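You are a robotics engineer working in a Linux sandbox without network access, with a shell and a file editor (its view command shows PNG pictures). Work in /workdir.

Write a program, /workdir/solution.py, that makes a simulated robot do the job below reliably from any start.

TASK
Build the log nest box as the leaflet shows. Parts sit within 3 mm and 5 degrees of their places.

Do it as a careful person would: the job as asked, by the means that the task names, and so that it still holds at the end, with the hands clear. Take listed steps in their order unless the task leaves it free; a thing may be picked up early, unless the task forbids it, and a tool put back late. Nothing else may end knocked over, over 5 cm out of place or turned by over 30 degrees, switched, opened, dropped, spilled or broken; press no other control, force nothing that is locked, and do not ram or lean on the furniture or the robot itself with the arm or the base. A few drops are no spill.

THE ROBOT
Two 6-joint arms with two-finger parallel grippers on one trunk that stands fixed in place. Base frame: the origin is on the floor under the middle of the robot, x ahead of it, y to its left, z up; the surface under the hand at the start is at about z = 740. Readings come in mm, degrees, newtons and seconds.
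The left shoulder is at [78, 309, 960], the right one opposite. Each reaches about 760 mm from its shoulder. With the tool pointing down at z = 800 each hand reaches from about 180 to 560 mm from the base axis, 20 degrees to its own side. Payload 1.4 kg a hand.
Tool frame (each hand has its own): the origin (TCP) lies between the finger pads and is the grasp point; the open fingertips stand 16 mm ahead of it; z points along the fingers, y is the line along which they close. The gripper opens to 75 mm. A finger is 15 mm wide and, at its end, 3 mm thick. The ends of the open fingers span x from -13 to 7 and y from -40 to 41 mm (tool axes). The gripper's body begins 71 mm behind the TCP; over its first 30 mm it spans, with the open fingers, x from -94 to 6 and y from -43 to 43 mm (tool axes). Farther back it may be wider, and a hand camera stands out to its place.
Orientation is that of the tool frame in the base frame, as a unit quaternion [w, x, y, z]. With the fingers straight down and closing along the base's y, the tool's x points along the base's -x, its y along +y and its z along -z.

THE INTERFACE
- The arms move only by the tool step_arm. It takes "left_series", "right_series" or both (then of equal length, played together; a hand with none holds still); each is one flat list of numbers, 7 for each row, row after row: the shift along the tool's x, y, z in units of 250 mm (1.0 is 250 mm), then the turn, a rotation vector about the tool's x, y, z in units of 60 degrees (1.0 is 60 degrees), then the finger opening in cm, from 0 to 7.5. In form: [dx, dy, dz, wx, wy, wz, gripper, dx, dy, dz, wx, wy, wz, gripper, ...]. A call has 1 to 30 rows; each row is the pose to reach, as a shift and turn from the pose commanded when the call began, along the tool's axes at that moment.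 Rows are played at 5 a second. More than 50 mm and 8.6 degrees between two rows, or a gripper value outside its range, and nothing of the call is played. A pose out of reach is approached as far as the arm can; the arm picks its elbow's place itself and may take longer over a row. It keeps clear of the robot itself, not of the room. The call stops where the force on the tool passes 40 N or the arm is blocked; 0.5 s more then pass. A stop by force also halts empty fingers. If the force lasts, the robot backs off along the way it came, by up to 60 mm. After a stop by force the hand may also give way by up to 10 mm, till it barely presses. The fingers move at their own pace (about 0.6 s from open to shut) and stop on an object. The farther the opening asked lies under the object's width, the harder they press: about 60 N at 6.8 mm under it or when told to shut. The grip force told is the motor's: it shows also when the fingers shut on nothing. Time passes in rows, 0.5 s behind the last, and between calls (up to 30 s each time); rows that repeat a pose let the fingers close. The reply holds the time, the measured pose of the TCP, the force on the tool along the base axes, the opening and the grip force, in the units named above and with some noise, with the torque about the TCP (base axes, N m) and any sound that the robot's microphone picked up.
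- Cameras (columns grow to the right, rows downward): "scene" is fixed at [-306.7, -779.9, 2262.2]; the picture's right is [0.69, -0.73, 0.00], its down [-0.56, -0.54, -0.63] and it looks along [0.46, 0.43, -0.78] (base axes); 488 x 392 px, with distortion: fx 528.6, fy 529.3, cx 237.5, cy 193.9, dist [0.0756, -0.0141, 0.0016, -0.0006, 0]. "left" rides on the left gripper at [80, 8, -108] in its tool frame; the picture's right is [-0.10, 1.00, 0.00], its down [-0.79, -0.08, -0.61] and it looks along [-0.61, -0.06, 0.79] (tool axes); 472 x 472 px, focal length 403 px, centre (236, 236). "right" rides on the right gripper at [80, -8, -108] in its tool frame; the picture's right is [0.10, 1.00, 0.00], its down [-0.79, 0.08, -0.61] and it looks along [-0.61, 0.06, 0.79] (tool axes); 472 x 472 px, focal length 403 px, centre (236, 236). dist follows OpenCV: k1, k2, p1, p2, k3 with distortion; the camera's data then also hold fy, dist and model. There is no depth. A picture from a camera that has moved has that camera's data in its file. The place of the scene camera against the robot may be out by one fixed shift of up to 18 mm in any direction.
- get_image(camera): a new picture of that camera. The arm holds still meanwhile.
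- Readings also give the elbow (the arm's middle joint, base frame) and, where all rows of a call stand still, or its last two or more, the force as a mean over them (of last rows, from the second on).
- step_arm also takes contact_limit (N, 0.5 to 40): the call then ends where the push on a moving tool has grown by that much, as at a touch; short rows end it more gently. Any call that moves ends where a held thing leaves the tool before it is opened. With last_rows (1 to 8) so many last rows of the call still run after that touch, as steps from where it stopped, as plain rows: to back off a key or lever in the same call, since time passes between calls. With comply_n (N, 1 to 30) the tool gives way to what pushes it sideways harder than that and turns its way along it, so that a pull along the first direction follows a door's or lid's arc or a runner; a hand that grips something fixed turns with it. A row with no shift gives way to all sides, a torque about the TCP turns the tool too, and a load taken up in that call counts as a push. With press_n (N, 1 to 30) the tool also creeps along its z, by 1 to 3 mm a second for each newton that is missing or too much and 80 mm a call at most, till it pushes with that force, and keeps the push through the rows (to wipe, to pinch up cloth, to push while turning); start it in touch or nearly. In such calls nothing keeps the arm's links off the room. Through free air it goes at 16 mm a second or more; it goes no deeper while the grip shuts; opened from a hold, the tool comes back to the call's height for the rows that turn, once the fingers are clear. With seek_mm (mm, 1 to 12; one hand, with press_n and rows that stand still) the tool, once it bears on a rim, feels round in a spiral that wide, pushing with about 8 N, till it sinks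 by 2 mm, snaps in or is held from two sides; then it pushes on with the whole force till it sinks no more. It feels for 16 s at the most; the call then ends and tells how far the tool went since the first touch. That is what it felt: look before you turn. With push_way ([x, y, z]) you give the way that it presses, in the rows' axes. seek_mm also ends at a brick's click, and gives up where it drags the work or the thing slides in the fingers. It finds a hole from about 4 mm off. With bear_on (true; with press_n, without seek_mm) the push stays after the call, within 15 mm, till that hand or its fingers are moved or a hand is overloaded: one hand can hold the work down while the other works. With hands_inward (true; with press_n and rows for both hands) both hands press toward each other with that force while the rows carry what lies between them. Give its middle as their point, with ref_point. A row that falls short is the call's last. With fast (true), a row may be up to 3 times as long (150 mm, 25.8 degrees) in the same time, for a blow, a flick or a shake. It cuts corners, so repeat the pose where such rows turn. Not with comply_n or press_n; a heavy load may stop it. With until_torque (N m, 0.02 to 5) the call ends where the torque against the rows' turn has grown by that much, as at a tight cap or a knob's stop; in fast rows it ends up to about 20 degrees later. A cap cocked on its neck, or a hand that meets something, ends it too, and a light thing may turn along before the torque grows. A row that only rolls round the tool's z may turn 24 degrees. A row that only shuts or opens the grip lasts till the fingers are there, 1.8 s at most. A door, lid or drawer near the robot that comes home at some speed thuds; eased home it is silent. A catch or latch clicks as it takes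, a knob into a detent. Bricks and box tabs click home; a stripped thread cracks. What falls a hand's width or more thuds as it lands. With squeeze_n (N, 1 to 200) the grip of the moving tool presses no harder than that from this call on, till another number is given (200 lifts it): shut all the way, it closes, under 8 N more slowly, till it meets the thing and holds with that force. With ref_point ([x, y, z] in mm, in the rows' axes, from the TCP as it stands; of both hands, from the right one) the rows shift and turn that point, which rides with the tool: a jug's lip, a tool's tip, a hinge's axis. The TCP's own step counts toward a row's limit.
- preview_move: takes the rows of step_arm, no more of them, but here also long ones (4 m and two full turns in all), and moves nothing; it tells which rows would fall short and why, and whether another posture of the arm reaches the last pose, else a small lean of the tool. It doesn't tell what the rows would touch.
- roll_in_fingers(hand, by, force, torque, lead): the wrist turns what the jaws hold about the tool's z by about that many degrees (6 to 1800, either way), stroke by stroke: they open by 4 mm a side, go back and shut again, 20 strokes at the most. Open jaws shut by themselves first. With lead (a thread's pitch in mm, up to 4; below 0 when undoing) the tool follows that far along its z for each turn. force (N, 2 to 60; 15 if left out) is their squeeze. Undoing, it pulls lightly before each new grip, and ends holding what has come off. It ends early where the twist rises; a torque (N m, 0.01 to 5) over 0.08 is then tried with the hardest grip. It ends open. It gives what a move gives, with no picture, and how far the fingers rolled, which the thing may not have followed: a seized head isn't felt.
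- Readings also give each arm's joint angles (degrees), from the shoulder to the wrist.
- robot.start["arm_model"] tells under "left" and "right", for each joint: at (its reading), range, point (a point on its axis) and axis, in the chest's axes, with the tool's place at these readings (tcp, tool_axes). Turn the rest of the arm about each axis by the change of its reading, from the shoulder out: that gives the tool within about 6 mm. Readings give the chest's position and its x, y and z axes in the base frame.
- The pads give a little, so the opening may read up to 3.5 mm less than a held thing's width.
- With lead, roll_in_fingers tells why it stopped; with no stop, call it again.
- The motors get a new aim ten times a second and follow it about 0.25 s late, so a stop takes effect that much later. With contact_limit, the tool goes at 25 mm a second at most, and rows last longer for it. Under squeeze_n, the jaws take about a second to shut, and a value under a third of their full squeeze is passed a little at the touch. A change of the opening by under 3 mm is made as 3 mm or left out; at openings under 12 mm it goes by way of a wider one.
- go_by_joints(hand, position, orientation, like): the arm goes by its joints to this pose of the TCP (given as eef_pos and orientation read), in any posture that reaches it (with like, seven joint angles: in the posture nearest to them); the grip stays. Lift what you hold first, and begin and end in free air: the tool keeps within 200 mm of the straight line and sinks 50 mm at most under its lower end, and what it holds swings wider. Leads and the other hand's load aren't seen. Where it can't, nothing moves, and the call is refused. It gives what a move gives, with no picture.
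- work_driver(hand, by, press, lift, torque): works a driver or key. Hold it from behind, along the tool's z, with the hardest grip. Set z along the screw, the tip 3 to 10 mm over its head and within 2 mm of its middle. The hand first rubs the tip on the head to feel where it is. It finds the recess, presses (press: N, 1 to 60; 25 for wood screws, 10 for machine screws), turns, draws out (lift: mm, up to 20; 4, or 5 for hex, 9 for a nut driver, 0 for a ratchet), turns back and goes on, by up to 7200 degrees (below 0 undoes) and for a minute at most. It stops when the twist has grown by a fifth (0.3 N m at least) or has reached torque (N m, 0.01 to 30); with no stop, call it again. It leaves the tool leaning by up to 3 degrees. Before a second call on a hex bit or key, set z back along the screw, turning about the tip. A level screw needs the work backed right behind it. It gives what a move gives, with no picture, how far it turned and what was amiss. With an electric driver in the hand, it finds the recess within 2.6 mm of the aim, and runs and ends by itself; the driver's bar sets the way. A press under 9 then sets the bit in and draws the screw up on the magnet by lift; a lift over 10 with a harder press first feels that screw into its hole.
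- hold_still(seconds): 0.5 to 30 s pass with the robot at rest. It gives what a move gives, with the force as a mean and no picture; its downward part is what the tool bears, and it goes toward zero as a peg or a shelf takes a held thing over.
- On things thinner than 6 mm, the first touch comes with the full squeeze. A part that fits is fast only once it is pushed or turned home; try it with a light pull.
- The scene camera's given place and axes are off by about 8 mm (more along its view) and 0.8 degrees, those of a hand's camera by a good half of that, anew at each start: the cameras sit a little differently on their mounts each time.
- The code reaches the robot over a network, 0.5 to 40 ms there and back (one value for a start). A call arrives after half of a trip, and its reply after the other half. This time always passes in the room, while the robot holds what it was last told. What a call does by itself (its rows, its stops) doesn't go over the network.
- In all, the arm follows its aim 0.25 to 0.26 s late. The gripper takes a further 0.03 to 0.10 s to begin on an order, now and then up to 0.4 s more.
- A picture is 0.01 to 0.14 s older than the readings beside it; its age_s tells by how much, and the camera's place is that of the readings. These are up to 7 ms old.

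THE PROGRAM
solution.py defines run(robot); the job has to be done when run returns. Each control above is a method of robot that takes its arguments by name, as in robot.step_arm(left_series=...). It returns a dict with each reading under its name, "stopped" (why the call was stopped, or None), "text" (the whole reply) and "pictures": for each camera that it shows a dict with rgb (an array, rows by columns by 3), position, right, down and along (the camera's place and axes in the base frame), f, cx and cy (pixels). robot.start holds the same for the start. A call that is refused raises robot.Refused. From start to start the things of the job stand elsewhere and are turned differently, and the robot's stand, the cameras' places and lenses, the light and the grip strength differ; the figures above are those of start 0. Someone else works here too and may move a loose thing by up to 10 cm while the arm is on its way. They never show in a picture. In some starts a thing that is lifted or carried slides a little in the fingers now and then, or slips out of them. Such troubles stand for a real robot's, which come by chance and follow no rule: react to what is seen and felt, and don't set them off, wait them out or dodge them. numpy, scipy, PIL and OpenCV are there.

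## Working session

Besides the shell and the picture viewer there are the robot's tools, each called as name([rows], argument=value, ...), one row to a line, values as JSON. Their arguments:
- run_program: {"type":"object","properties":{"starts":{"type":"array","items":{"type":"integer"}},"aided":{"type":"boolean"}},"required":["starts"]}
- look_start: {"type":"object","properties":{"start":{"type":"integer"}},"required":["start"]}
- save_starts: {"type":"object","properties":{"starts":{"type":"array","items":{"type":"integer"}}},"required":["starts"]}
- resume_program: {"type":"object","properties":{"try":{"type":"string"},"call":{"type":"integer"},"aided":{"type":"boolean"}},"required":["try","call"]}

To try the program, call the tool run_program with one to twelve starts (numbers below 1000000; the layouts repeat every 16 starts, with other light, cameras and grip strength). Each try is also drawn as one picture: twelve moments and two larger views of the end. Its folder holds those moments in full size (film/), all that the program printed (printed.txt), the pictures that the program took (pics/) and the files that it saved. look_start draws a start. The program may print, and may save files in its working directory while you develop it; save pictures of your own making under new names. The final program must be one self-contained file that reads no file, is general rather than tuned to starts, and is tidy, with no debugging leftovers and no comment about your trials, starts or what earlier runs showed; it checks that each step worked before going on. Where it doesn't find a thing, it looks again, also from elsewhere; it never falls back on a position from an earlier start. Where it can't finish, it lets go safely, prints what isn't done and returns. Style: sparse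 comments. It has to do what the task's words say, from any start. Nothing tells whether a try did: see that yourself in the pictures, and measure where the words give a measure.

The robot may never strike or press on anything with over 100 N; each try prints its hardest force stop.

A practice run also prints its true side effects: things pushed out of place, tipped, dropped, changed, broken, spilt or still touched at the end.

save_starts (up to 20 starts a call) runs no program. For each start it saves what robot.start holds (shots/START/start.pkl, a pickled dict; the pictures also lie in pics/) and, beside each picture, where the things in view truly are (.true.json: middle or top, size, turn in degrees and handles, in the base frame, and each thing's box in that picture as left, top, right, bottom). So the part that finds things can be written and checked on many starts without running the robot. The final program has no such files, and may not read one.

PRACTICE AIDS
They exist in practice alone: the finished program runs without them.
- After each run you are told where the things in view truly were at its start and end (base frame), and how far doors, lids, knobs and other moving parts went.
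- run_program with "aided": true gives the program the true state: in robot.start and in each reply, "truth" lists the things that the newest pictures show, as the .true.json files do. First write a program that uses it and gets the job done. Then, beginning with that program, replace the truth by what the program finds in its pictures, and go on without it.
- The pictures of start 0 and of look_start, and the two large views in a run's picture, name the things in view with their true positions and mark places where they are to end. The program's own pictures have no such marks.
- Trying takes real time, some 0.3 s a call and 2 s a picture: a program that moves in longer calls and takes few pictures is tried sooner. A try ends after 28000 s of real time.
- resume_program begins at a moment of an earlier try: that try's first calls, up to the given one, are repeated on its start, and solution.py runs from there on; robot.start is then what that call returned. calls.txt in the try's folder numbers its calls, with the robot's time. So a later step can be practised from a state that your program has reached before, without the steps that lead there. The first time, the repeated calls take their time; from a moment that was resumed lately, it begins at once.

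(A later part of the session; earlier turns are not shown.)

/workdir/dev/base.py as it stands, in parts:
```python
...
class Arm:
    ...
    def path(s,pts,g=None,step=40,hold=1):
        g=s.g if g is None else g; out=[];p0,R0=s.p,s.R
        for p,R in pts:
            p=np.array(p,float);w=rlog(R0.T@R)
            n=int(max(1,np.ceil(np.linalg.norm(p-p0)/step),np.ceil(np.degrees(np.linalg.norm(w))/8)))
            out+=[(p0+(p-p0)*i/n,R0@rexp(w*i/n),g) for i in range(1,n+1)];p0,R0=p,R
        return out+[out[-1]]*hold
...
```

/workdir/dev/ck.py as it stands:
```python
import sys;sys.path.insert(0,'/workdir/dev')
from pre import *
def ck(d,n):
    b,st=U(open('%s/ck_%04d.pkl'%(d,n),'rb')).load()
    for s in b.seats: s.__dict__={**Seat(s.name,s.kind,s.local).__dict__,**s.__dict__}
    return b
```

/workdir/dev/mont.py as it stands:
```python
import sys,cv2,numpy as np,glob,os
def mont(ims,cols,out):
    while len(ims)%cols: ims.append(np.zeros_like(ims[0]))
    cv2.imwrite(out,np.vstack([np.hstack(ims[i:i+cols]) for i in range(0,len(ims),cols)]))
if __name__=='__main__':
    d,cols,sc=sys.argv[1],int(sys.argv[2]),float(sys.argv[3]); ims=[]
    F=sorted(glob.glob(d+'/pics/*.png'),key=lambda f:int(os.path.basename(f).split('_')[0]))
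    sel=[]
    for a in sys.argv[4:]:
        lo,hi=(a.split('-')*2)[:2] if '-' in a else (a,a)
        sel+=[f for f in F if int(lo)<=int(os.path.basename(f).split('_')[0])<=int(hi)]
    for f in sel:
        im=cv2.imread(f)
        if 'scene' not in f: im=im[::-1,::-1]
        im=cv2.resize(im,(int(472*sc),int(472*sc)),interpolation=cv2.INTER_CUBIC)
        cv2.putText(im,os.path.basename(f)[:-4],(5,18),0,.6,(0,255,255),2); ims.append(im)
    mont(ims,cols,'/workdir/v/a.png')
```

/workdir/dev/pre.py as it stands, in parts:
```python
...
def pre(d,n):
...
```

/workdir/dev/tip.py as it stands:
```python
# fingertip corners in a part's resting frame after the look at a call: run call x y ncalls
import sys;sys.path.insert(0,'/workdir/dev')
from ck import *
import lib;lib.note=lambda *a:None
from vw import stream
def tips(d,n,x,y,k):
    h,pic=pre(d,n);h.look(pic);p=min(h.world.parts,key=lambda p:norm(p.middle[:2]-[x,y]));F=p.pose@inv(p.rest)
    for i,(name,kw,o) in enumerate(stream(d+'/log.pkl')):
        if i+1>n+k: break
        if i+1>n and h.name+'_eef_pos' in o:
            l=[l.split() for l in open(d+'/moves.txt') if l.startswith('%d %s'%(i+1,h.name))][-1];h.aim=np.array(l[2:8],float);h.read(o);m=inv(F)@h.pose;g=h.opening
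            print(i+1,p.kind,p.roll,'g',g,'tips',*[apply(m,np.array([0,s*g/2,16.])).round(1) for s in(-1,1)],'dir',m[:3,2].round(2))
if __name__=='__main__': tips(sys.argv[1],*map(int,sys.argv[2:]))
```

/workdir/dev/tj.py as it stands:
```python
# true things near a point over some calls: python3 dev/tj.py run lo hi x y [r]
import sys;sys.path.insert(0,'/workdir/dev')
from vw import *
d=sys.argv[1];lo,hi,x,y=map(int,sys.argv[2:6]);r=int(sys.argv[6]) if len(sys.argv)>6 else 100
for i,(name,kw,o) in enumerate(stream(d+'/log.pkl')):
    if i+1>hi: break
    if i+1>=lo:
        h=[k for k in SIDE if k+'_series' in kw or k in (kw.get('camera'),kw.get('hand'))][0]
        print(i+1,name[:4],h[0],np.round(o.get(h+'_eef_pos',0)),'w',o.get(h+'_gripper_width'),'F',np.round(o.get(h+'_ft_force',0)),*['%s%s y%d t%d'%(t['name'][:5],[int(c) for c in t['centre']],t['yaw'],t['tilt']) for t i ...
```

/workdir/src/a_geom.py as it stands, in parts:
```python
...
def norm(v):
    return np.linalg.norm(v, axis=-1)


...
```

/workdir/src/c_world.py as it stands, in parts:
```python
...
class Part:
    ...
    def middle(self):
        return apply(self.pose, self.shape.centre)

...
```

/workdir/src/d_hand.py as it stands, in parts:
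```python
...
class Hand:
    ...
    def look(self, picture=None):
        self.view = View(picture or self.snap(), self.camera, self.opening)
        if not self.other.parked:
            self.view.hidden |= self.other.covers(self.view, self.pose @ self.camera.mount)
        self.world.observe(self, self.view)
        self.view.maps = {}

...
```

```bash
cd /workdir && python3 dev/tip.py runs/017_start55 409 745 100 11; echo; python3 dev/tip.py runs/017_start39 409 745 100 11; grep -E "^ *(40[5-9]|41[0-9]|42[0-4])\b" runs/017_start39/notes.txt | cut -c1-200 | tail -9; echo;  python3 dev/tj.py runs/017_start32 326 345 737 492 70 | cut -c1-200; grep -E "^ *(32[6-9]|33[0-9]|34[0-4])\b" runs/017_start32/notes.txt | cut -c1-200 | tail -9; python3 dev/pre.py runs/017_start55 407 409
```

```text
410 gable 0 g 57.9 tips [11.7  6.6 14.2] [ 11.8 -33.   56.4] dir [-0.5 -0.7 -0.6]
411 gable 0 g 57.9 tips [11.1  6.4 14.4] [ 11.4 -33.3  56.5] dir [-0.5 -0.7 -0.6]
412 gable 0 g 53.1 tips [13.4  4.2 15.2] [ 13.7 -32.4  53.7] dir [-0.5 -0.7 -0.6]
413 gable 0 g 48.0 tips [13.   2.8 16.7] [ 13.3 -30.3  51.5] dir [-0.5 -0.7 -0.6]
414 gable 0 g 42.9 tips [12.5 -0.2 19.8] [ 12.9 -29.5  51.1] dir [-0.5 -0.7 -0.6]
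415 gable 0 g 38.1 tips [11.9 -2.  22.5] [ 12.1 -28.   50.3] dir [-0.5 -0.7 -0.6]
416 gable 0 g 34.2 tips [10.7 -5.5 27.5] [ 11.  -28.7  52.7] dir [-0.5 -0.7 -0.6]
417 gable 0 g 28.2 tips [10.9 -7.2 29.2] [ 11.1 -26.3  50. ] dir [-0.5 -0.7 -0.6]
418 gable 0 g 23.0 tips [11.9 -7.5 28.3] [ 12.1 -23.1  45.1] dir [-0.5 -0.7 -0.6]
419 gable 0 g 18.2 tips [12.9 -8.3 28.3] [ 13.1 -20.8  41.6] dir [-0.5 -0.7 -0.6]
420 gable 0 g 0.0 tips [ 12.7 -14.   34.1] [ 12.7 -14.   34.1] dir [-0.5 -0.7 -0.6]

410 gable 0 g 58.1 tips [11.7  7.8 11.2] [ 11.5 -32.3  53.3] dir [-0.5 -0.6 -0.6]
411 gable 0 g 53.0 tips [11.3  5.6 14.9] [ 11.5 -30.9  53.3] dir [-0.5 -0.6 -0.6]
412 gable 0 g 48.1 tips [11.4  4.1 16.2] [ 11.6 -28.9  51.2] dir [-0.5 -0.7 -0.6]
413 gable 0 g 43.2 tips [11.4  0.9 19.4] [ 11.7 -28.6  51. ] dir [-0.5 -0.7 -0.6]
414 gable 0 g 38.4 tips [10.2 -2.9 24. ] [ 10.6 -28.8  52.4] dir [-0.5 -0.7 -0.6]
415 gable 0 g 33.5 tips [ 9.9 -5.1 26.1] [ 10.2 -27.6  50.9] dir [-0.5 -0.7 -0.6]
416 gable 0 g 28.6 tips [11.5 -5.3 25.7] [ 11.7 -24.8  46.7] dir [-0.5 -0.7 -0.6]
417 gable 0 g 23.5 tips [11.5 -6.8 27.6] [ 11.7 -22.8  44.8] dir [-0.5 -0.7 -0.6]
418 gable 0 g 17.7 tips [11.4 -9.  30.3] [ 11.5 -21.   43.3] dir [-0.5 -0.7 -0.6]
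419 gable 0 g 17.3 tips [11.4 -9.1 30.4] [ 11.5 -20.8  43.1] dir [-0.5 -0.7 -0.6]
420 gable 0 g 17.3 tips [30.1 20.8 50.5] [30.   8.7 62.9] dir [-0.5 -0.6 -0.6]
405 sits? long log 8 [1.4 0.5 0.2 1.4 1.4 0.3] roll 0.1 q 0.81 304
405 checkpoint t=2900 cpu=68 clock=672
405 relocate gable [744.4 101.2 772.1] ('left', 46, 20.3)
407 approach gable miss [ 1.  -6.1  2.8  0.4 -0.3 -0.1] seen 190 q 0.92 0.96
409 approach gable miss [-2.   1.  -0.7  0.  -0.2  0.1] seen 197 q 0.91 0.94
410 at grasp [ 1.9 -3.9  1.3  0.3  0.4 -0.3]
419 pinch width 17.3 tilt 46 pitch 27
421 follow gable 0.57 0.65 [ 0.3 -0.5 -1.2 -0.6  0.7 -0.5] [-9.6 -0.5 -8.9 -0.8  2.7 -0.5]
421 in hand [-10.8  -0.7  -9.1  -0.9   5.3  -0.5] seen 186 q 0.88 w 17.3

326 get_ l 0 w None F 0
327 step l [690. 506. 818.] w 58.0 F [2. 1. 0.]
328 get_ l 0 w None F 0
329 step l [734. 505. 783.] w 58.0 F [5. 2. 0.]
330 step l [734. 505. 782.] w 52.9 F [-5. -1.  1.]
331 step l [734. 505. 783.] w 48.1 F [-1. -0.  1.]
332 step l [734. 505. 784.] w 42.1 F [-4. -1.  1.]
333 step l [734. 505. 783.] w 38.2 F [-3. -0.  1.]
334 step l [734. 505. 783.] w 33.1 F [-4. -1.  1.]
335 step l [734. 505. 783.] w 28.1 F [-4.  0.  0.]
336 step l [734. 505. 783.] w 23.0 F [-3. -1.  0.]
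337 step l [735. 505. 785.] w 18.2 F [-4. -0.  0.]
338 step l [736. 505. 785.] w 17.5 F [0. 0. 1.]
339 step l [704. 508. 814.] w 17.5 F [ 4.  2. -1.]
340 get_ l 0 w None F 0
341 step l [441. 299. 819.] w 17.5 F [ 1. -1. -1.]
342 get_ l 0 w None F 0
343 step l [448. 299. 797.] w 17.5 F [-1. -0.  5.]
344 step l [449. 299. 798.] w 36.4 F [ 0.  0. -0.]
345 step l [437. 299. 856.] w 36.4 F [ 0. -0. -2.]
326 hole [737.7 492.3 772.2] [0.4 7.4]
326 hole [452.2 439.3 772.2] [3.2 6.8]
326 --- plain gable plans 0
326 relocate gable [737.7 492.3 772.2] ('left', 46, 19.7)
328 approach gable miss [-1.6 -1.6  0.8 -0.3 -0.2 -0.1] seen 193 q 0.95 1.00
329 at grasp [-0.6 -4.6  2.1  0.6 -0.1  0. ]
338 pinch width 17.5 tilt 46 pitch 15
340 follow gable 0.53 0.64 [1.5 0.2 1.  0.7 0.7 0.2] [-5.4  0.2 -6.6  0.8  4.7  0.3]
340 in hand [-5.1  0.2 -8.5  0.9  4.   0.2] seen 95 q 0.84 w 17.5
407 t 0.1 q 0.90 tool [ 0.3  1.1 -0.2  0.1 -0.1 -0. ]
409 t 0.1 q 0.92 tool [ 0.4  0.2 -0.   0.1  0.   0.1]
```

```bash
cd /workdir && grep -E "^ *(1[5-9][0-9]|2[0-3][0-9])\b" runs/017_start27/notes.txt | grep -vE "hover|above|felt|down \[|released|checkpoint|approach" | cut -c1-170 | head -50; python3 dev/tj.py runs/017_start27 159 176 430 -150 70 | cut -c1-200
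```

```text
150 in hand [-0.2 -0.1 -0.2  0.1  0.1  0.1] seen 294 q 0.92 w 17.1
159 sits? long log 4 [-0.9 -0.5  0.  -0.9 -0.3  0.2] roll -0.1 q 0.90 228
159 --- short log 3 plans 3 ('right', array([ 382.5, -199.5,  754. ]), 0.9)
163 at grasp [-0.   0.6  0.4 -0.2  0.2 -0.1]
164 pinch width 17.1 tilt 0 pitch 21
166 in hand [ 1.  -0.  -0.1  0.2 -0.   0. ] seen 278 q 0.89 w 17.1
175 sits? short log 3 [-0.2 -1.1 -0.  -0.2 -1.2 -0. ] roll 0.0 q 0.81 202
175 stand up short 90 [ 434.3 -141.1  749. ] [38, 38] [0.7, 0.1]
178 at grasp [ 1.2 -1.3  0.9  0.3  0.4 -0.1]
179 pinch width 26.6 tilt 0 pitch 15
181 in hand [ 0.6  0.4  0.1 -0.4 -0.2  0. ] seen 315 q 0.76 w 26.6
181 hand over None
187 set down short True [ 495.2 -193.4  749. ] q 0.87 wish False
187 stand up short 90 [ 495.2 -193.4  749. ] [38, 38] [None, 0.1]
190 at grasp [ 1.3  0.2  0.3  0.1  0.4 -0. ]
191 pinch width 26.6 tilt 0 pitch 15
193 in hand [-0.3 -0.1  0.  -0.8  0.1 -0.1] seen 324 q 0.80 w 26.6
193 hand over None
199 set down short True [ 495.7 -176.9  749. ] q 0.88 wish False
199 stand up short 90 [ 495.7 -176.9  749. ] [38, 38] [None, 0.1]
202 at grasp [ 0.5  0.5  0.8  0.1 -0.   0. ]
203 pinch width 26.6 tilt 0 pitch 15
205 in hand [ 0.4 -0.1  0.  -0.2  0.1  0.1] seen 318 q 0.82 w 26.6
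205 hand over None
211 set down short True [ 495.9 -164.7  749. ] q 0.86 wish False
211 stand up short 90 [ 495.9 -164.7  749. ] [38, 38] [None, 0.1]
214 at grasp [ 0.1  1.5  0.8  0.2 -0.  -0.1]
215 pinch width 26.6 tilt 0 pitch 15
217 in hand [ 0.1 -0.1  0.  -0.6  0.3  0.2] seen 324 q 0.82 w 26.6
217 hand over (array([485.6,  33.8, 906.5]), 127.50662721860965, array([32. , -0. , 19.8]), 1.0)
222 at grasp [ 2.6  0.4  2.4 -0.1  0.2 -0.4]
223 at grasp [ 1.1  1.   0.7 -0.   0.2 -0.3]
224 pinch width 17.1 tilt 0 pitch 45
227 handed [-7.4  0.1 39.1] q 0.83 w 17.1
234 set down short True [445.4 252.6 754. ] q 0.93 wish True
234 --- short log 4 plans 3 ('left', array([445.4, 252.6, 754. ]), 0.7)
237 at grasp [ 0.8  1.3  0.7  0.1  0.1 -0. ]
238 pinch width 17.1 tilt 0 pitch 15
159 get_ l 0 w None F 0 short[439, -139, 749] y-1 t90 short[388, -197, 754] y3 t0
160 step l [ 262.  382. 1000.] w 31.1 F [ 2. -0. -0.] short[439, -139, 749] y-1 t90 short[388, -197, 754] y3 t0
161 step r [ 358. -196.  813.] w 36.1 F [-0.  1. -2.] short[439, -139, 749] y-1 t90 short[388, -197, 754] y3 t0
162 get_ r 0 w None F 0 short[439, -139, 749] y-1 t90 short[388, -197, 754] y3 t0
163 step r [ 375. -196.  764.] w 36.1 F [-3. -1.  1.] short[439, -139, 749] y-1 t90 short[388, -197, 754] y3 t0
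164 step r [ 378. -196.  764.] w 17.1 F [-0.  0.  0.] short[439, -139, 749] y-1 t90 short[389, -197, 754] y3 t0
165 step r [ 365. -196.  811.] w 17.1 F [ 2.  0. -2.] short[439, -139, 749] y-1 t90
166 get_ r 0 w None F 0 short[439, -139, 749] y-1 t90
167 step r [472.  40. 859.] w 17.1 F [-4. -1. -2.] short[439, -139, 749] y-1 t90
168 get_ r 0 w None F 0 short[439, -139, 749] y-1 t90
169 step r [475.  40. 844.] w 17.1 F [-3. -1. -2.] short[439, -139, 749] y-1 t90
170 get_ r 0 w None F 0 short[439, -139, 749] y-1 t90
171 step r [475.  40. 825.] w 17.1 F [2. 1. 2.] short[439, -139, 749] y-1 t90
172 get_ r 0 w None F 0 short[439, -139, 749] y-1 t90
173 step r [474.  39. 821.] w 31.1 F [-1.  0. -0.] short[439, -139, 749] y-1 t90
174 step r [475.  39. 870.] w 31.1 F [-2. -1. -0.] short[439, -139, 749] y-1 t90
175 get_ r 0 w None F 0 short[439, -139, 749] y-1 t90
176 step r [ 413. -135.  813.] w 44.0 F [-1.  0. -0.] short[439, -139, 749] y-1 t90
```

```bash
cd /workdir && cat src/c_world.py
```

```text
# ---------------------------------------------------------------- the world model

WOBBLE = np.array([1.6, 1.6, 1.6, 0.3, 0.3, 0.3])
ARM_SPREAD = np.r_[WOBBLE, [3, 3, 3, 0.5, 0.5, 0.5], [2, 2, 2, 0.4, 0.4, 0.4],
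                   np.repeat([1.3, 0.6, 0.6, 0.3, 0.3], 6), [0.05] * 6, [0.4] * 3]
BACKLASH = np.array([0.18, 0.05, 0.02, 0, 0.08, 0.03])
CELL, GRID_ORIGIN, GRID_SIZE = 10.0, np.array([50.0, -900]), (95, 180)


def error_terms(side, q, lag):
    """Twists of the tool that make up the gap between its read pose and its true one."""
    *joints, tool = chain(side, q)
    rates, base = jacobian(side, q), adjoint(inv(tool) @ pose(None, axis_of(side)))
    waves = [np.ones(6), np.sin(q * RAD), np.cos(q * RAD), np.sin(2 * q * RAD), np.cos(2 * q * RAD), lag]
    load = [(joints[5][:3, 3] + 90 * tool[:3, 2] - j[:3, 3]) @ joints[0][:3, 0] / 300 for j in joints[1:4]]
    return np.hstack([np.eye(6), base, np.eye(6), *(rates * w for w in waves), rates[:, 1:4] * load])


def depth_in(cells):
    return np.minimum(cv2.distanceTransform(np.uint8(cells), cv2.DIST_L2, 5), 99) * CELL


def flat_spread(m, mm, degrees):
    """Covariance, in a part's own axes, of its sliding and turning on the table."""
    axes = np.kron(np.eye(2), m[:3, :3].T)
    return axes @ np.diag(np.array([mm, mm, 0.02, 0.02, 0.02, degrees]) ** 2) @ axes.T


class Part:
    """Its parent is None on the table, else the floor that it is built on or the hand that holds it."""

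    def __init__(self, kind, local, roll=0):
        self.kind, self.shape, self.local, self.roll = kind, SHAPES[kind], local, roll
        self.parent, self.seat, self.hole, self.tries, self.likely = None, None, np.zeros(2), 0, False
        self.seen, self.quality, self.play, self.shunned, self.handy = 0, 0.0, None, [], False

    @property
    def pose(self):
        return self.local if self.parent is None else self.parent.pose @ self.local

    @property
    def middle(self):
        return apply(self.pose, self.shape.centre)

    @property
    def rest(self):
        return resting(self.kind, self.roll)

    @property
    def grasps(self):
        return GRASPS[self.kind, self.roll]

    def laid(self, m):
        """The pose on the table under a pose."""
        return on_table(*apply(m, self.shape.centre)[:2], heading(m)) @ self.rest


class World:
    """A Kalman filter over the errors of both arms and the poses of all parts."""

    def __init__(self):
        self.parts, self.leads, self.upset = [], [], False
        self.errors = {side: np.r_[np.zeros(48), -BACKLASH, 0.15, 0.05, 0.05] for side in SIDE.values()}
        self.covariance = np.diag(np.tile(ARM_SPREAD, 2) ** 2)
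        self.cells = GRID_ORIGIN + CELL * (np.indices(GRID_SIZE).transpose(1, 2, 0) + 0.5)
        self.blue, self.foreign, self.searched, self.inland, self.leaflet = np.zeros((5, *GRID_SIZE))

    def arm_slots(self, side):
        return np.arange(len(ARM_SPREAD)) + len(ARM_SPREAD) * (side < 0)

    def slots(self, part):
        return 2 * len(ARM_SPREAD) + 6 * self.parts.index(part) + np.arange(6)

    def link_of(self, part, hand):
        """How the filter's state moves a part in the eyes of a hand's camera, leaving out that hand's own error."""
        link, holder = np.zeros((6, len(self.covariance))), part.parent
        link[np.arange(6), self.slots(part)] = 1
        if holder is not hand and isinstance(holder, Hand):
            link[:, self.arm_slots(holder.side)] = adjoint(inv(part.local)) @ error_terms(holder.side, holder.joints, holder.lag)
        return link

    def spread_of(self, part, hand=None):
        link = self.link_of(part, hand)
        return link @ self.covariance @ link.T

    def loosen(self, part, covariance):
        self.covariance[np.ix_(*[self.slots(part)] * 2)] += covariance

    def put(self, part, parent, local, covariance, play=None):
        if part not in self.parts:
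            self.parts.append(part)
            self.covariance = np.pad(self.covariance, (0, 6))
        part.parent, part.local, part.play = parent, local, play
        self.covariance[self.slots(part)] = self.covariance[:, self.slots(part)] = 0
        self.loosen(part, covariance)

    def lose(self, part):
        self.searched[norm(self.cells - part.middle[:2]) < 200] = 0
        self.covariance = np.delete(np.delete(self.covariance, self.slots(part), 0), self.slots(part), 1)
        self.parts.remove(part)
        if part.seat:
            part.seat.part = None
        self.upset = True

    def travelled(self, side, degrees):
        """The unexplained share of an arm's error fades as the arm moves on."""
        kept, i = np.exp(-degrees / 40), self.arm_slots(side)[:6]
        self.errors[side][:6] *= kept
        self.covariance[i] *= kept
        self.covariance[:, i] *= kept
        self.covariance[i, i] += (1 - kept ** 2) * WOBBLE ** 2

    def loose(self, kind=None):
        return [p for p in self.parts if p.parent is None and kind in (None, p.kind)]

    def carries(self, part):
        return any(p.parent is part for p in self.parts)

    def missing(self):
        return [kind for kind, n in KIT.items() if sum(p.kind == kind for p in self.parts) < n]

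    def open_leads(self, tries):
        """Unsure sightings on the table that may be missing parts and are worth another look."""
        near = grow(self.inland > 0, 2)
        return [p for p in self.leads if p.tries < tries and near[self.cell_of(p.middle)] and self.missing()]

    def observe(self, hand, view):
        """Fit a picture from a hand's camera, update what it shows and add what is new in it."""
        for part in self.loose():
            self.loosen(part, flat_spread(part.local, 0.15, 0.08))
        self.fit(hand, view)
        self.find_new(hand, view)

    def tool_spread(self, hand):
        terms = error_terms(hand.side, hand.joints, hand.lag)
        return terms @ self.covariance[np.ix_(*[self.arm_slots(hand.side)] * 2)] @ terms.T

    def fit(self, hand, view, new=None, new_pose=None):
        """Update the filter from the edges of all parts in sight, or from those of one new part."""
        tool, mount = hand.pose, hand.camera.mount
        view.eye = tool @ mount
        parts = [p for p in self.parts if self.in_sight(view, p) or p is new]
        floor = next((p.parent for p in parts if isinstance(p.parent, Part)), None)
        parts += [floor] * (floor is not None and floor not in parts)
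        local = {p: new_pose if p is new else p.local for p in parts}
        held = np.array([p.parent is hand for p in parts])

        def bodies():
            frames = {None: inv(tool @ mount), hand: inv(mount)}
            if floor:
                frames[floor] = frames[None] @ local[floor]
            return [(p.shape, (frames[p.parent] if p.parent in frames else frames[None] @ p.parent.pose) @ local[p]) for p in parts]

        def visible():
            return view.edges(bodies(), [parts.index(new)] if new else range(len(parts)))

        for part in () if new else self.parts:
            part.seen = 0
        if not parts:
            return
        edges = visible()
        if not new:
            sure = ~held & [p.play is None and np.trace(self.spread_of(p)[:3, :3]) < 9 or p is floor for p in parts]
            fixed = edges[(sure if sure[edges.body].sum() > 60 else ~held)[edges.body]]
            if len(fixed) > 15:
                tool = tool @ self.locate(hand, view, fixed)
                edges = visible()
            placed = bodies()
            for part in parts:
                if part.parent is None and not self.recheck(view, part, parts, placed, edges, local):
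                    if not self.carries(part):
                        self.lose(part)
                        return self.fit(hand, view)
                elif part.play is not None:
                    b = parts.index(part)
                    local[part] = local[part] @ self.follow(hand, view, part, edges[edges.body == b], placed[b][1])
            edges = visible()
        if len(edges) < 10:
            return

        placed, size = bodies(), 6 + 6 * len(parts)
        motion, link = np.zeros((len(edges), 2, size)), np.zeros((size, len(self.covariance)))
        link[:6, self.arm_slots(hand.side)] = error_terms(hand.side, hand.joints, hand.lag)
        motion[:, :, :6] = -view.motion(edges.points, inv(mount)) * ~held[edges.body, None, None]
        for b, part in enumerate(parts):
            link[6 + 6 * b:12 + 6 * b] = self.link_of(part, hand)
            moves = np.array([p is part or p.parent is part for p in parts])[edges.body]
            motion[moves, :, 6 + 6 * b:12 + 6 * b] = view.motion(edges.points[moves], placed[b][1])
        start = np.r_[to_twist(inv(hand.pose) @ tool), *(to_twist(inv(p.local) @ local[p]) for p in parts)]
        edges.uv = edges.uv - motion @ start
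        shared = self.covariance @ link.T
        spread = link @ shared + np.diag(np.r_[0.2 * WOBBLE, np.zeros(size - 6)] ** 2)
        x, information, pull = view.refine(edges, motion, spread, start)
        for b, part in enumerate(parts):
            mine = edges.body == b
            if mine.any():
                part.seen, part.quality = mine.sum(), edges.good[mine].mean()
        quality = edges.good[edges.border].mean() if edges.border.any() else 0
        view.quality = view.quality if new else quality
        strays = [p for p in parts if p.parent is None and p.seen > 35 and p.quality < 0.4 and not self.carries(p)]
        if strays and not new:
            self.lose(min(strays, key=lambda p: p.quality))
            return self.fit(hand, view)
        if quality > 0.5:
            view.eye = hand.pose @ from_twist(x[:6]) @ mount
            gain = shared @ np.linalg.inv(np.eye(size) + information @ spread)
            self.correct(gain @ pull, gain @ information @ shared.T)

    def locate(self, hand, view, edges):
        """The shift of the tool that fits the edges of things at rest; where none does, it is sought farther off."""
        motion, spread = -view.motion(edges.points, inv(hand.camera.mount)), self.tool_spread(hand) + np.diag((0.7 * WOBBLE) ** 2)
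        twist, score = view.lock(edges, motion, spread, view.search(edges, motion, spread), 15)
        if score < 0.35 and (np.bincount(edges.body) > 20).sum() > 2:
            wider = np.diag((8 * WOBBLE) ** 2)
            other, better = view.lock(edges, motion, wider, view.search(edges, motion, wider, 1000), 15)
            note('locate %.2f %.2f' % (score, better), other)  #D
            if better > score + 0.15:
                self.covariance[np.ix_(*[self.arm_slots(hand.side)[:6]] * 2)] += wider
                twist = other
        return from_twist(twist)

    def correct(self, change, certainty):
        for side in SIDE.values():
            self.errors[side] += change[self.arm_slots(side)]
        for part in self.parts:
            part.local = part.local @ from_twist(change[self.slots(part)])
        self.covariance -= (certainty + certainty.T) / 2

    @staticmethod
    def in_sight(view, part):
        points = apply(inv(view.eye) @ part.pose, part.shape.skin[::4])
        return ((points[:, 2] > 10) & (points[:, 2] < 750) & (np.abs(view.pixels(points) - view.middle) < 265).all(1)).any()

    def recheck(self, view, part, parts, placed, edges, local):
        """Search for a part near where it is believed to be; False if it is not there."""
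        b = parts.index(part)
        rides = np.array([p is part or p.parent is part for p in parts])
        mine = edges[rides[edges.body]]
        if len(mine) < 12:
            return True
        motion, spread = view.motion(mine.points, placed[b][1]), self.spread_of(part)

        def agreement(twist):
            values = view.agreement(mine, motion @ twist)
            own = np.isin(mine.owner, np.flatnonzero(rides)) & ~np.isnan(values)
            beside = ~own & mine.border[:, None] & ~np.isnan(values)
            return min((values[own].sum() + 4) / (own.sum() + 4), 0.2 + (values[beside].sum() + 8) / (beside.sum() + 8))

        twist = np.zeros(6)
        if np.sqrt(np.trace(spread[:3, :3])) > 2.5:
            twist = view.search(mine, motion, spread, 250)
        if agreement(twist) < 0.72:
            wider = flat_spread(part.local, 9, 5)
            other = view.search(mine, motion, spread + wider, 250)
            if agreement(other) > max(0.78, agreement(twist) + 0.1):
                self.loosen(part, wider)
                twist = other
            elif agreement(twist) < 0.55:
                return False
        if twist.any():
            twist = view.lock(mine, motion, self.spread_of(part), twist, 6)[0]
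        local[part] = local[part] @ from_twist(twist)
        return True

    def follow(self, hand, view, part, edges, at):
        """The shift of a held or newly built part, which may have slipped within its play."""
        if len(edges) < 20:
            return np.eye(4)
        motion, spread = view.motion(edges.points, at), self.spread_of(part, hand)
        twist, stayed = view.lock(edges, motion, spread, reach=int(np.clip(5 * np.sqrt(np.trace(spread[:3, :3])), 9, 24)))
        other, slipped = view.lock(edges, motion, spread + part.play, reach=30)
        note('follow', part.kind, '%.2f %.2f' % (stayed, slipped), twist, other) if slipped > stayed + 0.03 else 0  #D
        if slipped > stayed + 0.05:
            self.loosen(part, part.play / 4 + np.outer(other, other))
        return from_twist(other if slipped > stayed + 0.05 else twist)

    def bodies(self, view):
        return [(p.shape, inv(view.eye) @ p.pose) for p in self.parts if self.in_sight(view, p)]

    def find_new(self, hand, view):
        """Explain the pixels of a part's colour that no known part covers."""
        covered = grow(view.outline(self.bodies(view)), 4) | view.hidden
        blue = cv2.erode(((view.colour == BLUE) & ~view.hidden).astype(np.uint8), np.ones((7, 7), np.uint8))
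        table = np.zeros_like(blue)
        if blue.any():
            cv2.fillConvexPoly(table, cv2.convexHull(cv2.findNonZero(blue)), 1)
        todo = (view.colour != BLUE) & (view.colour != OTHER) & ~covered & grow(table, 6)
        for _ in range(12):
            count, labels, stats, _ = cv2.connectedComponentsWithStats(opened(todo, 5, 5))
            if count < 2 or stats[1:, 4].max() < 350:
                break
            blob = labels == 1 + stats[1:, 4].argmax()
            found = self.identify(hand, view, blob, todo, covered) if (grow(blob, 8) & (blue > 0)).sum() > 30 else None
            if not found:
                todo &= ~blob
                continue
            part, seen_at, sure = found
            taken = grow(view.outline([(part.shape, inv(view.eye) @ seen_at)]), 4)
            todo &= ~(taken if (taken & blob).sum() > 150 else blob)
            same = [p for p in self.leads if norm(p.middle - part.middle) < 30]
            again = part.likely and part.kind in self.missing() and any(
                p.likely and (p.kind, p.roll) == (part.kind, part.roll) and self.overlap(part, p) > 0.2 for p in same)
            if (sure or again) and all(self.overlap(part, p) < 0.15 for p in self.parts):
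                self.put(part, None, part.local, flat_spread(part.local, 40, 10))
                self.fit(hand, view, part, seen_at)
                covered |= taken
            elif part.likely or not any(p.likely for p in same):
                part.tries = max([p.tries for p in same], default=0)
                self.leads = [p for p in self.leads if p not in same] + [part]
        self.leads = [p for p in self.leads if not self.disproved(view, p)]
        self.note_table(view, covered)
        for part in self.loose("gable"):
            self.note_hole(view, part)

    def disproved(self, view, lead):
        """Whether the place of an unsure sighting is bare, or taken by a known part."""
        points = apply(inv(view.eye) @ lead.pose, lead.shape.inner)
        bare = view.shows(view.pixels(points)) & (view.lookup(view.colour, view.pixels(points)) == BLUE) & (points[:, 2] > 30)
        return bare.mean() > 0.6 or any(p.shape.distance(apply(inv(p.pose), lead.middle)) < 10 for p in self.parts)

    @staticmethod
    def overlap(a, b):
        return (b.shape.distance(apply(inv(b.pose) @ a.pose, a.shape.inner)) < -1).mean()

    def identify(self, hand, view, blob, todo, covered):
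        """The part that best explains a blob, its pose as seen, and whether enough of it shows to be sure."""
        share, eye = np.bincount(view.colour[blob], minlength=6) / blob.sum(), view.eye
        kinds = (["long", "short", "gable"] * int(share[WOOD] > 0.3) + ["floor"] * int(share[BROWN] > 0.25)
                 + ["ridge"] * int(share[RED] > 0.3) + ["roof"] * int(share[GREEN] > 0.1))
        fresh = AGREEMENT[:, view.colour] * todo
        fresh[:, covered] = 0.45
        around = np.where(covered, 0.5, view.colour == BLUE)
        seeds = view.rays(np.argwhere(blob)[RNG.integers(blob.sum(), size=900), ::-1]) @ eye[:3, :3].T
        bodies, tool_spread, results = self.bodies(view), self.tool_spread(hand), []
        for kind, roll in [(kind, roll) for kind in kinds for roll in ROLLS[kind]]:
            if KIT[kind] == 1 and kind not in self.missing() or roll and not self.upset:
                continue
            shape, rest = SHAPES[kind], resting(kind, roll)
            height = TABLE + apply(rest, shape.centre)[2] * 1.3
            spots = eye[:2, 3] + seeds[:, :2] * (height - eye[2, 3]) / np.minimum(seeds[:, 2:], -0.2)
            if np.median(norm(spots - eye[:2, 3])) > 520:
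                continue
            m = self.guess(view, inv(eye), shape, rest, spots, fresh, around)
            carry = adjoint(inv(m) @ hand.pose)
            score, seen_at, likely, whole = self.judge(view, bodies, kind, m, carry @ tool_spread @ carry.T)
            ray = seen_at[:3, 3] - eye[:3, 3]
            x, y, _ = eye[:3, 3] + ray * (m[2, 3] - eye[2, 3]) / ray[2]
            flat = shift(x, y, m[2, 3]) @ turn("z", heading(seen_at)) @ pose(rest[:3, :3])
            results.append((score, Part(kind, flat, roll), seen_at, whole))
            results[-1][1].likely = likely
        results.sort(key=lambda r: -r[0])
        if not results or results[0][0] <= 0:
            return None
        score, part, seen_at, whole = results[0]
        return part, seen_at, whole and all(r[0] < 0.85 * score or not (r[3] or part.kind == "gable") for r in results[1:])

    @staticmethod
    def guess(view, back, shape, rest, spots, fresh, around):
        points, n = apply(rest, np.vstack([shape.inner, shape.outer])), len(shape.inner)
        tries = np.c_[spots + RNG.normal(size=spots.shape) * shape.size[1] / 5, RNG.uniform(0, 360, len(spots))]
        for spread in (1, 0.6, 0.3, 0):
            c, s = np.cos(tries[:, 2:] * RAD), np.sin(tries[:, 2:] * RAD)
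            world = np.stack([tries[:, :1] + c * points[:, 0] - s * points[:, 1],
                              tries[:, 1:2] + s * points[:, 0] + c * points[:, 1], TABLE + points[:, 2] + 0 * c], -1)
            at = np.clip(view.pixels(apply(back, world)) + 0.5, 0, view.last).astype(int)
            score = (fresh[shape.inner_colour, at[:, :n, 1], at[:, :n, 0]].mean(1)
                     + 0.5 * around[at[:, n:, 1], at[:, n:, 0]].mean(1))
            top = np.repeat(np.argsort(-score)[:8], 35)
            along, aside, yaw = (RNG.normal(size=(len(top), 3)) * [22, 4 + shape.size[1] / 12, 6] * spread).T
            along[::35] = aside[::35] = yaw[::35] = 0
            tries = tries[top] + np.c_[along * c[top, 0] - aside * s[top, 0], along * s[top, 0] + aside * c[top, 0], yaw]
        return on_table(*tries[0]) @ rest

    @staticmethod
    def judge(view, bodies, kind, m, doubt):
        """Fit a guessed part to the picture; gives a score, the pose, and whether it is likely and is sure."""
        shape, back, guessed = SHAPES[kind], inv(view.eye), m
        spread = flat_spread(m, 6, 3) + doubt + np.diag([5, 0, 0, 0, 0, 0.0]) ** 2
        for stage in range(2):
            edges = view.edges(bodies + [(shape, back @ m)], [len(bodies)], 4)
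            if edges.border.sum() < 15:
                return 0, m, False, False
            motion = view.motion(edges.points, back @ m)
            twist = view.search(edges, motion, spread, 150) if stage == 0 else to_twist(inv(guessed) @ m)
            edges.uv = edges.uv - stage * motion @ twist
            twist = view.refine(edges, motion, spread, twist)[0]
            m = guessed @ from_twist(twist)
        agreement, good, border = view.agreement(edges, motion @ twist), edges.good, edges.border
        own = np.nanmean(np.r_[agreement[edges.owner == len(bodies)], 0])
        beside = np.nanmean(np.r_[agreement[edges.owner != len(bodies)], 0])
        score = (good[border].sum() - 2 * (~good[border]).sum()) + 0.5 * (good[~border].sum() - (~good[~border]).sum())
        if kind in ("floor", "roof", "gable"):
            eye = inv(back @ m)[:3, 3]
            side_on = abs(eye[1]) > 0.2 * norm(eye) and view.contains(view.pixels(apply(back @ m, shape.skin))).mean() > 0.9
            ends = (good[border].sum() > 50 and min((good & (edges.lengthwise == w)).sum() for w in (True, False)) > 8
                    and (side_on or kind != "gable"))
        else:
            tips = [border & ~edges.lengthwise & (s * edges.local[:, 0] > shape.size[0] / 2 - 2) for s in (-1, 1)]
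            ends = all((good & (agreement > 0.45).all(1))[tip].sum() >= max(2, 0.5 * tip.sum()) for tip in tips)
        likely = ends and own > 0.8 and beside > 0.55 and good[border].mean() > 0.72 and good[border].sum() > 30
        whole = likely and beside > 0.72 and good[border].mean() > 0.78 and good[border].sum() > 35
        'DBG' in globals() and DBG.append((kind, own, beside, good[border].sum(), good[border].mean(), good[~border].mean() if (~border).any() else 0, score, ends))  #D
        return (max(score, 1) if own > 0.7 and beside > 0.55 else 0), m, likely, whole

    def note_table(self, view, covered):
        """Map the table: how far each cell lies from its edge, and how deep in the leaflet that stands at its back."""
        points = apply(inv(view.eye), np.dstack([self.cells, np.full(GRID_SIZE, TABLE)]))
        uv = view.pixels(points)
        shown = view.shows(uv) & (points[..., 2] > 30) & (points[..., 2] < 600)
        covered, blue = view.lookup(covered, uv), view.lookup(view.colour, uv) == BLUE
        self.searched += shown * np.where(covered, 0.35, 1) * np.where(points[..., 2] < 450, 1, 0.5)
        self.blue += (shown & ~covered) * np.where(blue, 1, -0.5)
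        self.foreign = np.where(shown & ~covered, np.where(blue, 0, self.foreign + 1), self.foreign)
        count, labels, stats, _ = cv2.connectedComponentsWithStats(opened(self.blue > 0, 3, 3))
        top = np.zeros(GRID_SIZE, np.uint8)
        if count > 1:
            cv2.fillConvexPoly(top, cv2.convexHull(cv2.findNonZero(np.uint8(labels == 1 + stats[1:, 4].argmax()))), 1)
        back = (self.cells[..., 0] > 580) & (np.abs(self.cells[..., 1]) < 650) & ~self.footprints((p.shape, p.pose) for p in self.parts)
        broad = opened(((self.foreign > 0) | (self.blue == 0)) & back, 7, 29)
        self.inland, self.leaflet = depth_in(top), depth_in(broad) - depth_in(1 - broad)

    def clear_of_leaflet(self, points, margin):
        return (self.leaflet[self.cell_of(points)] < 0.25 * (points[..., 2] - TABLE) - margin).all(-1)

    def footprints(self, bodies):
        taken = np.zeros(GRID_SIZE, np.uint8)
        for shape, m in bodies:
            corners = (apply(m, shape.corners)[:, 1::-1] - GRID_ORIGIN[::-1]) / CELL - 0.5
            cv2.fillConvexPoly(taken, cv2.convexHull((corners * 16).astype(np.int32)), 1, shift=4)
        return taken > 0

    def cell_of(self, points):
        index = np.clip((points[..., :2] - GRID_ORIGIN) / CELL, 0, np.array(GRID_SIZE) - 1).astype(int)
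        return index[..., 0], index[..., 1]

    def note_hole(self, view, gable):
        """Gather evidence of the entrance hole: edges round its rim on the face that shows."""
        m = inv(view.eye) @ gable.pose
        eye = inv(m)[:3, 3] - [0, 0, 29]
        angle = np.arange(24) * 15 * RAD
        rim = [apply(m, np.c_[r * np.cos(angle), np.full(24, 9 * np.sign(eye[1])), 29 + r * np.sin(angle)]) for r in (14, 15)]
        uv = view.pixels(rim[0])
        shown = view.shows(uv) & (np.abs(view.cast(uv, self.bodies(view))[0] - rim[0][:, 2]) < 3)
        facing = abs(eye[1]) / norm(eye)
        if shown.sum() >= 16 and facing > 0.25:
            normal = view.pixels(rim[1]) - uv
            level = np.log(view.profiles(uv, normal / norm(normal)[:, None], 3).clip(0) + 20)[shown]
            weight = facing * 300 / norm(eye)
            gable.hole += weight * np.array([np.median(norm(level[:, 4:] - level[:, :-4]).max(1)), 1])
```

```bash
cd /workdir && python3 dev/tj.py runs/017_start27 93 145 430 -140 60 | cut -c1-200 | awk '{k="";for(i=12;i<=NF;i++)k=k" "$i; if(k!=p)print; p=k}' | head -30; grep -E "^ *(9[3-9]|1[0-2][0-9])\b" runs/017_start27/notes.txt | grep -vE "hover|above|felt|down \[|released|checkpoint" | cut -c1-170 | head -30
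```

```text
93 get_ l 0 w None F 0 short[396, -110, 754] y-4 t0 short[391, -155, 754] y-4 t0
94 step l [262. 381. 999.] w 31.1 F [ 2. -1.  0.] short[396, -110, 754] y-4 t0 short[391, -155, 754] y-4 t0
95 step r [ 369. -104.  813.] w 35.8 F [-0. -1.  1.] short[396, -110, 754] y-4 t0 short[429, -139, 754] y-4 t0
96 get_ r 0 w None F 0 short[396, -110, 754] y-4 t0 short[429, -139, 754] y-4 t0
97 step r [ 386. -102.  766.] w 35.8 F [ 2.  0. -0.] short[396, -109, 754] y-3 t0 short[440, -138, 749] y-1 t90
98 step r [ 384. -104.  765.] w 35.8 F [0. 1. 1.] short[396, -109, 754] y-3 t0 short[439, -138, 749] y0 t90
99 step r [ 384. -104.  765.] w 17.1 F [0. 1. 0.] short[396, -109, 754] y-4 t0 short[439, -138, 749] y0 t90
100 step r [ 375. -102.  814.] w 17.1 F [ 2.  1. -2.] short[388, -108, 801] y-4 t1 short[439, -139, 749] y-1 t90
101 get_ r 0 w None F 0 short[388, -108, 801] y-4 t1 short[439, -139, 749] y-1 t90
102 step r [472.  40. 835.] w 17.1 F [-8. -7.  0.] short[439, -139, 749] y-1 t90
103 get_ r 0 w None F 0 short[439, -139, 749] y-1 t90
104 step r [473.  42. 820.] w 17.1 F [-4. -2. -1.] short[439, -139, 749] y-1 t90
105 get_ r 0 w None F 0 short[439, -139, 749] y-1 t90
106 step r [473.  41. 798.] w 17.1 F [4. 2. 3.] short[439, -139, 749] y-1 t90
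107 get_ r 0 w None F 0 short[439, -139, 749] y-1 t90
108 step r [473.  42. 798.] w 31.1 F [-0.  0.  1.] short[439, -139, 749] y-1 t90
109 step r [474.  42. 849.] w 31.1 F [-4. -3.  0.] short[439, -139, 749] y-1 t90
110 get_ r 0 w None F 0 short[439, -139, 749] y-1 t90
111 step r [ 516. -192.  809.] w 36.1 F [-1. -0. -0.] short[439, -139, 749] y-1 t90
112 get_ r 0 w None F 0 short[439, -139, 749] y-1 t90
113 step r [ 522. -178.  764.] w 36.1 F [ 0. -1.  0.] short[439, -139, 749] y-1 t90
114 step r [ 522. -178.  764.] w 17.1 F [-0. -1.  1.] short[439, -139, 749] y-1 t90
115 step r [ 518. -190.  810.] w 17.1 F [-1.  0. -1.] short[439, -139, 749] y-1 t90
116 get_ r 0 w None F 0 short[439, -139, 749] y-1 t90
117 step r [347.  38. 833.] w 17.1 F [-1. -2.  0.] short[439, -139, 749] y-1 t90
118 get_ r 0 w None F 0 short[439, -139, 749] y-1 t90
119 step r [348.  40. 817.] w 17.1 F [ 1.  2. -0.] short[439, -139, 749] y-1 t90
120 get_ r 0 w None F 0 short[439, -139, 749] y-1 t90
121 step r [347.  39. 797.] w 17.1 F [2. 1. 1.] short[439, -139, 749] y-1 t90
122 get_ r 0 w None F 0 short[439, -139, 749] y-1 t90
93 sits? long log 2 [-0.3 -0.2  0.1 -0.3 -0.2  0.3] roll 0.2 q 0.92 227
93 --- short log 1 plans 6 ('right', array([ 390.4, -112.2,  754. ]), 0.7)
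96 approach short miss [ 0.7 -0.5 -0.1  0.1  0.2  0.2] seen 238 q 0.90 0.86
97 at grasp [ 4.1 -4.3  2.5  1.   0.3 -0. ]
98 at grasp [ 2.2 -1.8  1.9  0.4  0.4 -0.1]
99 pinch width 17.1 tilt 0 pitch 15
101 in hand [ 0.6  0.1  0.1  0.2 -0.2  0.6] seen 279 q 0.89 w 17.1
107 follow short 0.54 0.60 [-0.1 -0.  -0.2 -0.  -0.1 -0.2] [-0.5 -0.  -0.6 -0.2  0.1 -0.4]
110 sits? short log 1 [-0.3  0.1 -0.  -0.3 -0.5  0.1] roll 0.1 q 0.80 205
110 --- short log 2 plans 4 ('right', array([ 518.8, -172.5,  754. ]), 0.6)
112 approach short miss [-1.3 -0.1 -3.5  0.4 -0.3 -0.1] seen 261 q 0.92 0.84
113 at grasp [ 0.4  1.8  1.9 -0.2  0.5  0.1]
114 pinch width 17.1 tilt 0 pitch 15
116 in hand [ 0.1 -0.   0.  -0.2 -0.   0.5] seen 279 q 0.87 w 17.1
125 sits? short log 2 [-0.   0.   0.1 -0.   0.   0.1] roll -0.1 q 0.78 208
125 --- long log 3 plans 4 ('left', array([430.9, 279.3, 754. ]), 0.6)
128 approach long miss [ 0.8  0.1  0.1 -0.  -0.1  0.5] seen 251 q 0.90 0.98
129 at grasp [-1.7  1.   1.4 -0.5 -0.1 -0.1]
```

```bash
cd /workdir && cat dev/ck.py dev/ed.py mk.py | head -120; python3 - <<'E'
import sys;sys.path.insert(0,'/workdir/dev')
from ck import *
import lib;lib.note=lambda *a:None
h,pic=pre('runs/017_start27',96);w=h.world
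print([(p.kind,p.middle.round()) for p in w.parts if norm(p.middle[:2]-[420,-140])<80])
h.look(pic)
print([(p.kind,p.middle.round()) for p in w.parts if norm(p.middle[:2]-[420,-140])<80],[(p.kind,p.roll,p.likely,p.middle.round()) for p in w.leads])
E
python3 dev/pre.py runs/017_start27 96
```

```text
import sys;sys.path.insert(0,'/workdir/dev')
from pre import *
def ck(d,n):
    b,st=U(open('%s/ck_%04d.pkl'%(d,n),'rb')).load()
    for s in b.seats: s.__dict__={**Seat(s.name,s.kind,s.local).__dict__,**s.__dict__}
    return b
def ed(f,*pairs):
    f='/workdir/'+(f if '/' in f else 'src/'+f);s=open(f).read()
    for a,b in zip(pairs[::2],pairs[1::2]):
        if isinstance(a,tuple):
            assert s.count(a[0])==1,(s.count(a[0]),a[0]);i=s.index(a[0]);j=s.index(a[1],i) if a[1] else len(s);s=s[:i]+b+s[j:]
        else:
            assert s.count(a)==1,(s.count(a),a);s=s.replace(a,b)
    open(f,'w').write(s)
import sys,glob,re,shutil,os,time
src=''.join(open(f).read() for f in sorted(glob.glob('/workdir/src/[a-x]_*.py')))
if sys.argv[1:2]==['final']:
    src=''.join(l for l in src.splitlines(True) if not l.rstrip().endswith('#D'))
    src=re.sub(r'\n\n\n(?= )','\n\n',src)
else:
    src="import os;os.environ['OPENBLAS_NUM_THREADS']='1'\n"+src+open('/workdir/dev/wrap.py').read()+'RESUME=%r\nDEV=None\n'%(os.path.abspath(sys.argv[1]) if len(sys.argv)>1 and sys.argv[1]!='-' else None)
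    for f in sys.argv[2:]: src+=open(f).read()
open('/workdir/solution.py','w').write(src);compile(src,'solution.py','exec')
os.makedirs('/workdir/old',exist_ok=True);shutil.copy('/workdir/solution.py','/workdir/old/%s.py'%time.strftime('%d_%H%M%S'))
[('short', array([ 386., -157.,  754.])), ('short', array([ 390., -112.,  754.])), ('short', array([ 383., -199.,  754.]))]
[('short', array([ 390., -112.,  754.])), ('short', array([ 382., -199.,  754.]))] [('long', 0, False, array([ 436., -142.,  754.]))]
96 t 0.9 q 0.85 tool [-0.6 -0.1  0.2  0.  -0.2 -0. ] -short[ 386. -157.]
```

View /workdir/v/a.png

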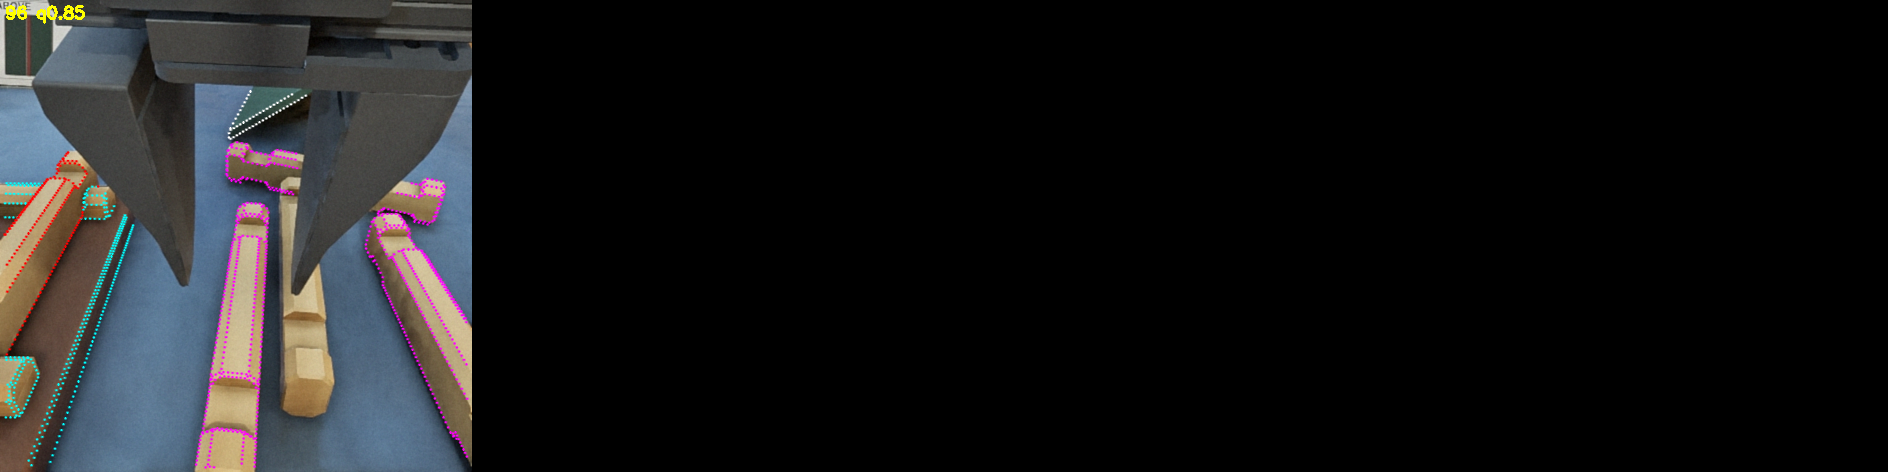

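```bash
cd /workdir && grep -H "DROPPED" runs/0*/notes.txt | cut -c1-120; ls -d runs/01[3-7]* | wc -l; grep -h "left the tool" runs/0*/notes.txt | cut -c1-60 | sort | uniq | head -40
```

```text
runs/012_start3/notes.txt:321 DROPPED long [422.2 267.  901.1]
runs/012_start3/notes.txt:404 DROPPED roof [ 561.8 -203.8  824.1]
runs/013_start2/notes.txt:93 DROPPED long [446.9  88.3 799.3]
runs/013_start2/notes.txt:466 DROPPED gable [407.7 397.  828. ]
runs/013_start2/notes.txt:488 DROPPED gable [ 435.2 -202.6  884.3]
runs/013_start5/notes.txt:401 DROPPED gable [378.6 343.8 915.5]
runs/015_start11/notes.txt:54 DROPPED ridge [ 434.2 -331.3  778.5]
runs/015_start15/notes.txt:314 DROPPED long [453.7 304.4 799.1]
runs/016_start25/notes.txt:294 DROPPED short [307.3 189.8 798.1]
runs/017_start27/notes.txt:377 DROPPED gable [498.9 550.9 815.7]
39
294 STOP stopped in row 9 (left hand): the held thing left t
294 STOPPED stopped in row 9 (left hand): the held thing lef
314 STOP stopped in row 4 (left hand): the held thing left t
314 STOPPED stopped in row 4 (left hand): the held thing lef
321 STOP stopped in row 4 (left hand): the held thing left t
321 STOPPED stopped in row 4 (left hand): the held thing lef
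377 STOP stopped in row 4 (left hand): the held thing left t
377 STOPPED stopped in row 4 (left hand): the held thing lef
401 STOP stopped in row 6 (left hand): the held thing left t
401 STOPPED stopped in row 6 (left hand): the held thing lef
404 STOP stopped in row 4 (right hand): the held thing left 
404 STOPPED stopped in row 4 (right hand): the held thing le
466 STOP stopped in row 1 (left hand): the held thing left t
466 STOPPED stopped in row 1 (left hand): the held thing lef
488 STOP stopped in row 13 (right hand): the held thing left
488 STOPPED stopped in row 13 (right hand): the held thing l
54 STOP stopped in row 21 (right hand): the held thing left 
54 STOPPED stopped in row 21 (right hand): the held thing le
93 STOP stopped in row 4 (left hand): the held thing left th
93 STOPPED stopped in row 4 (left hand): the held thing left
```

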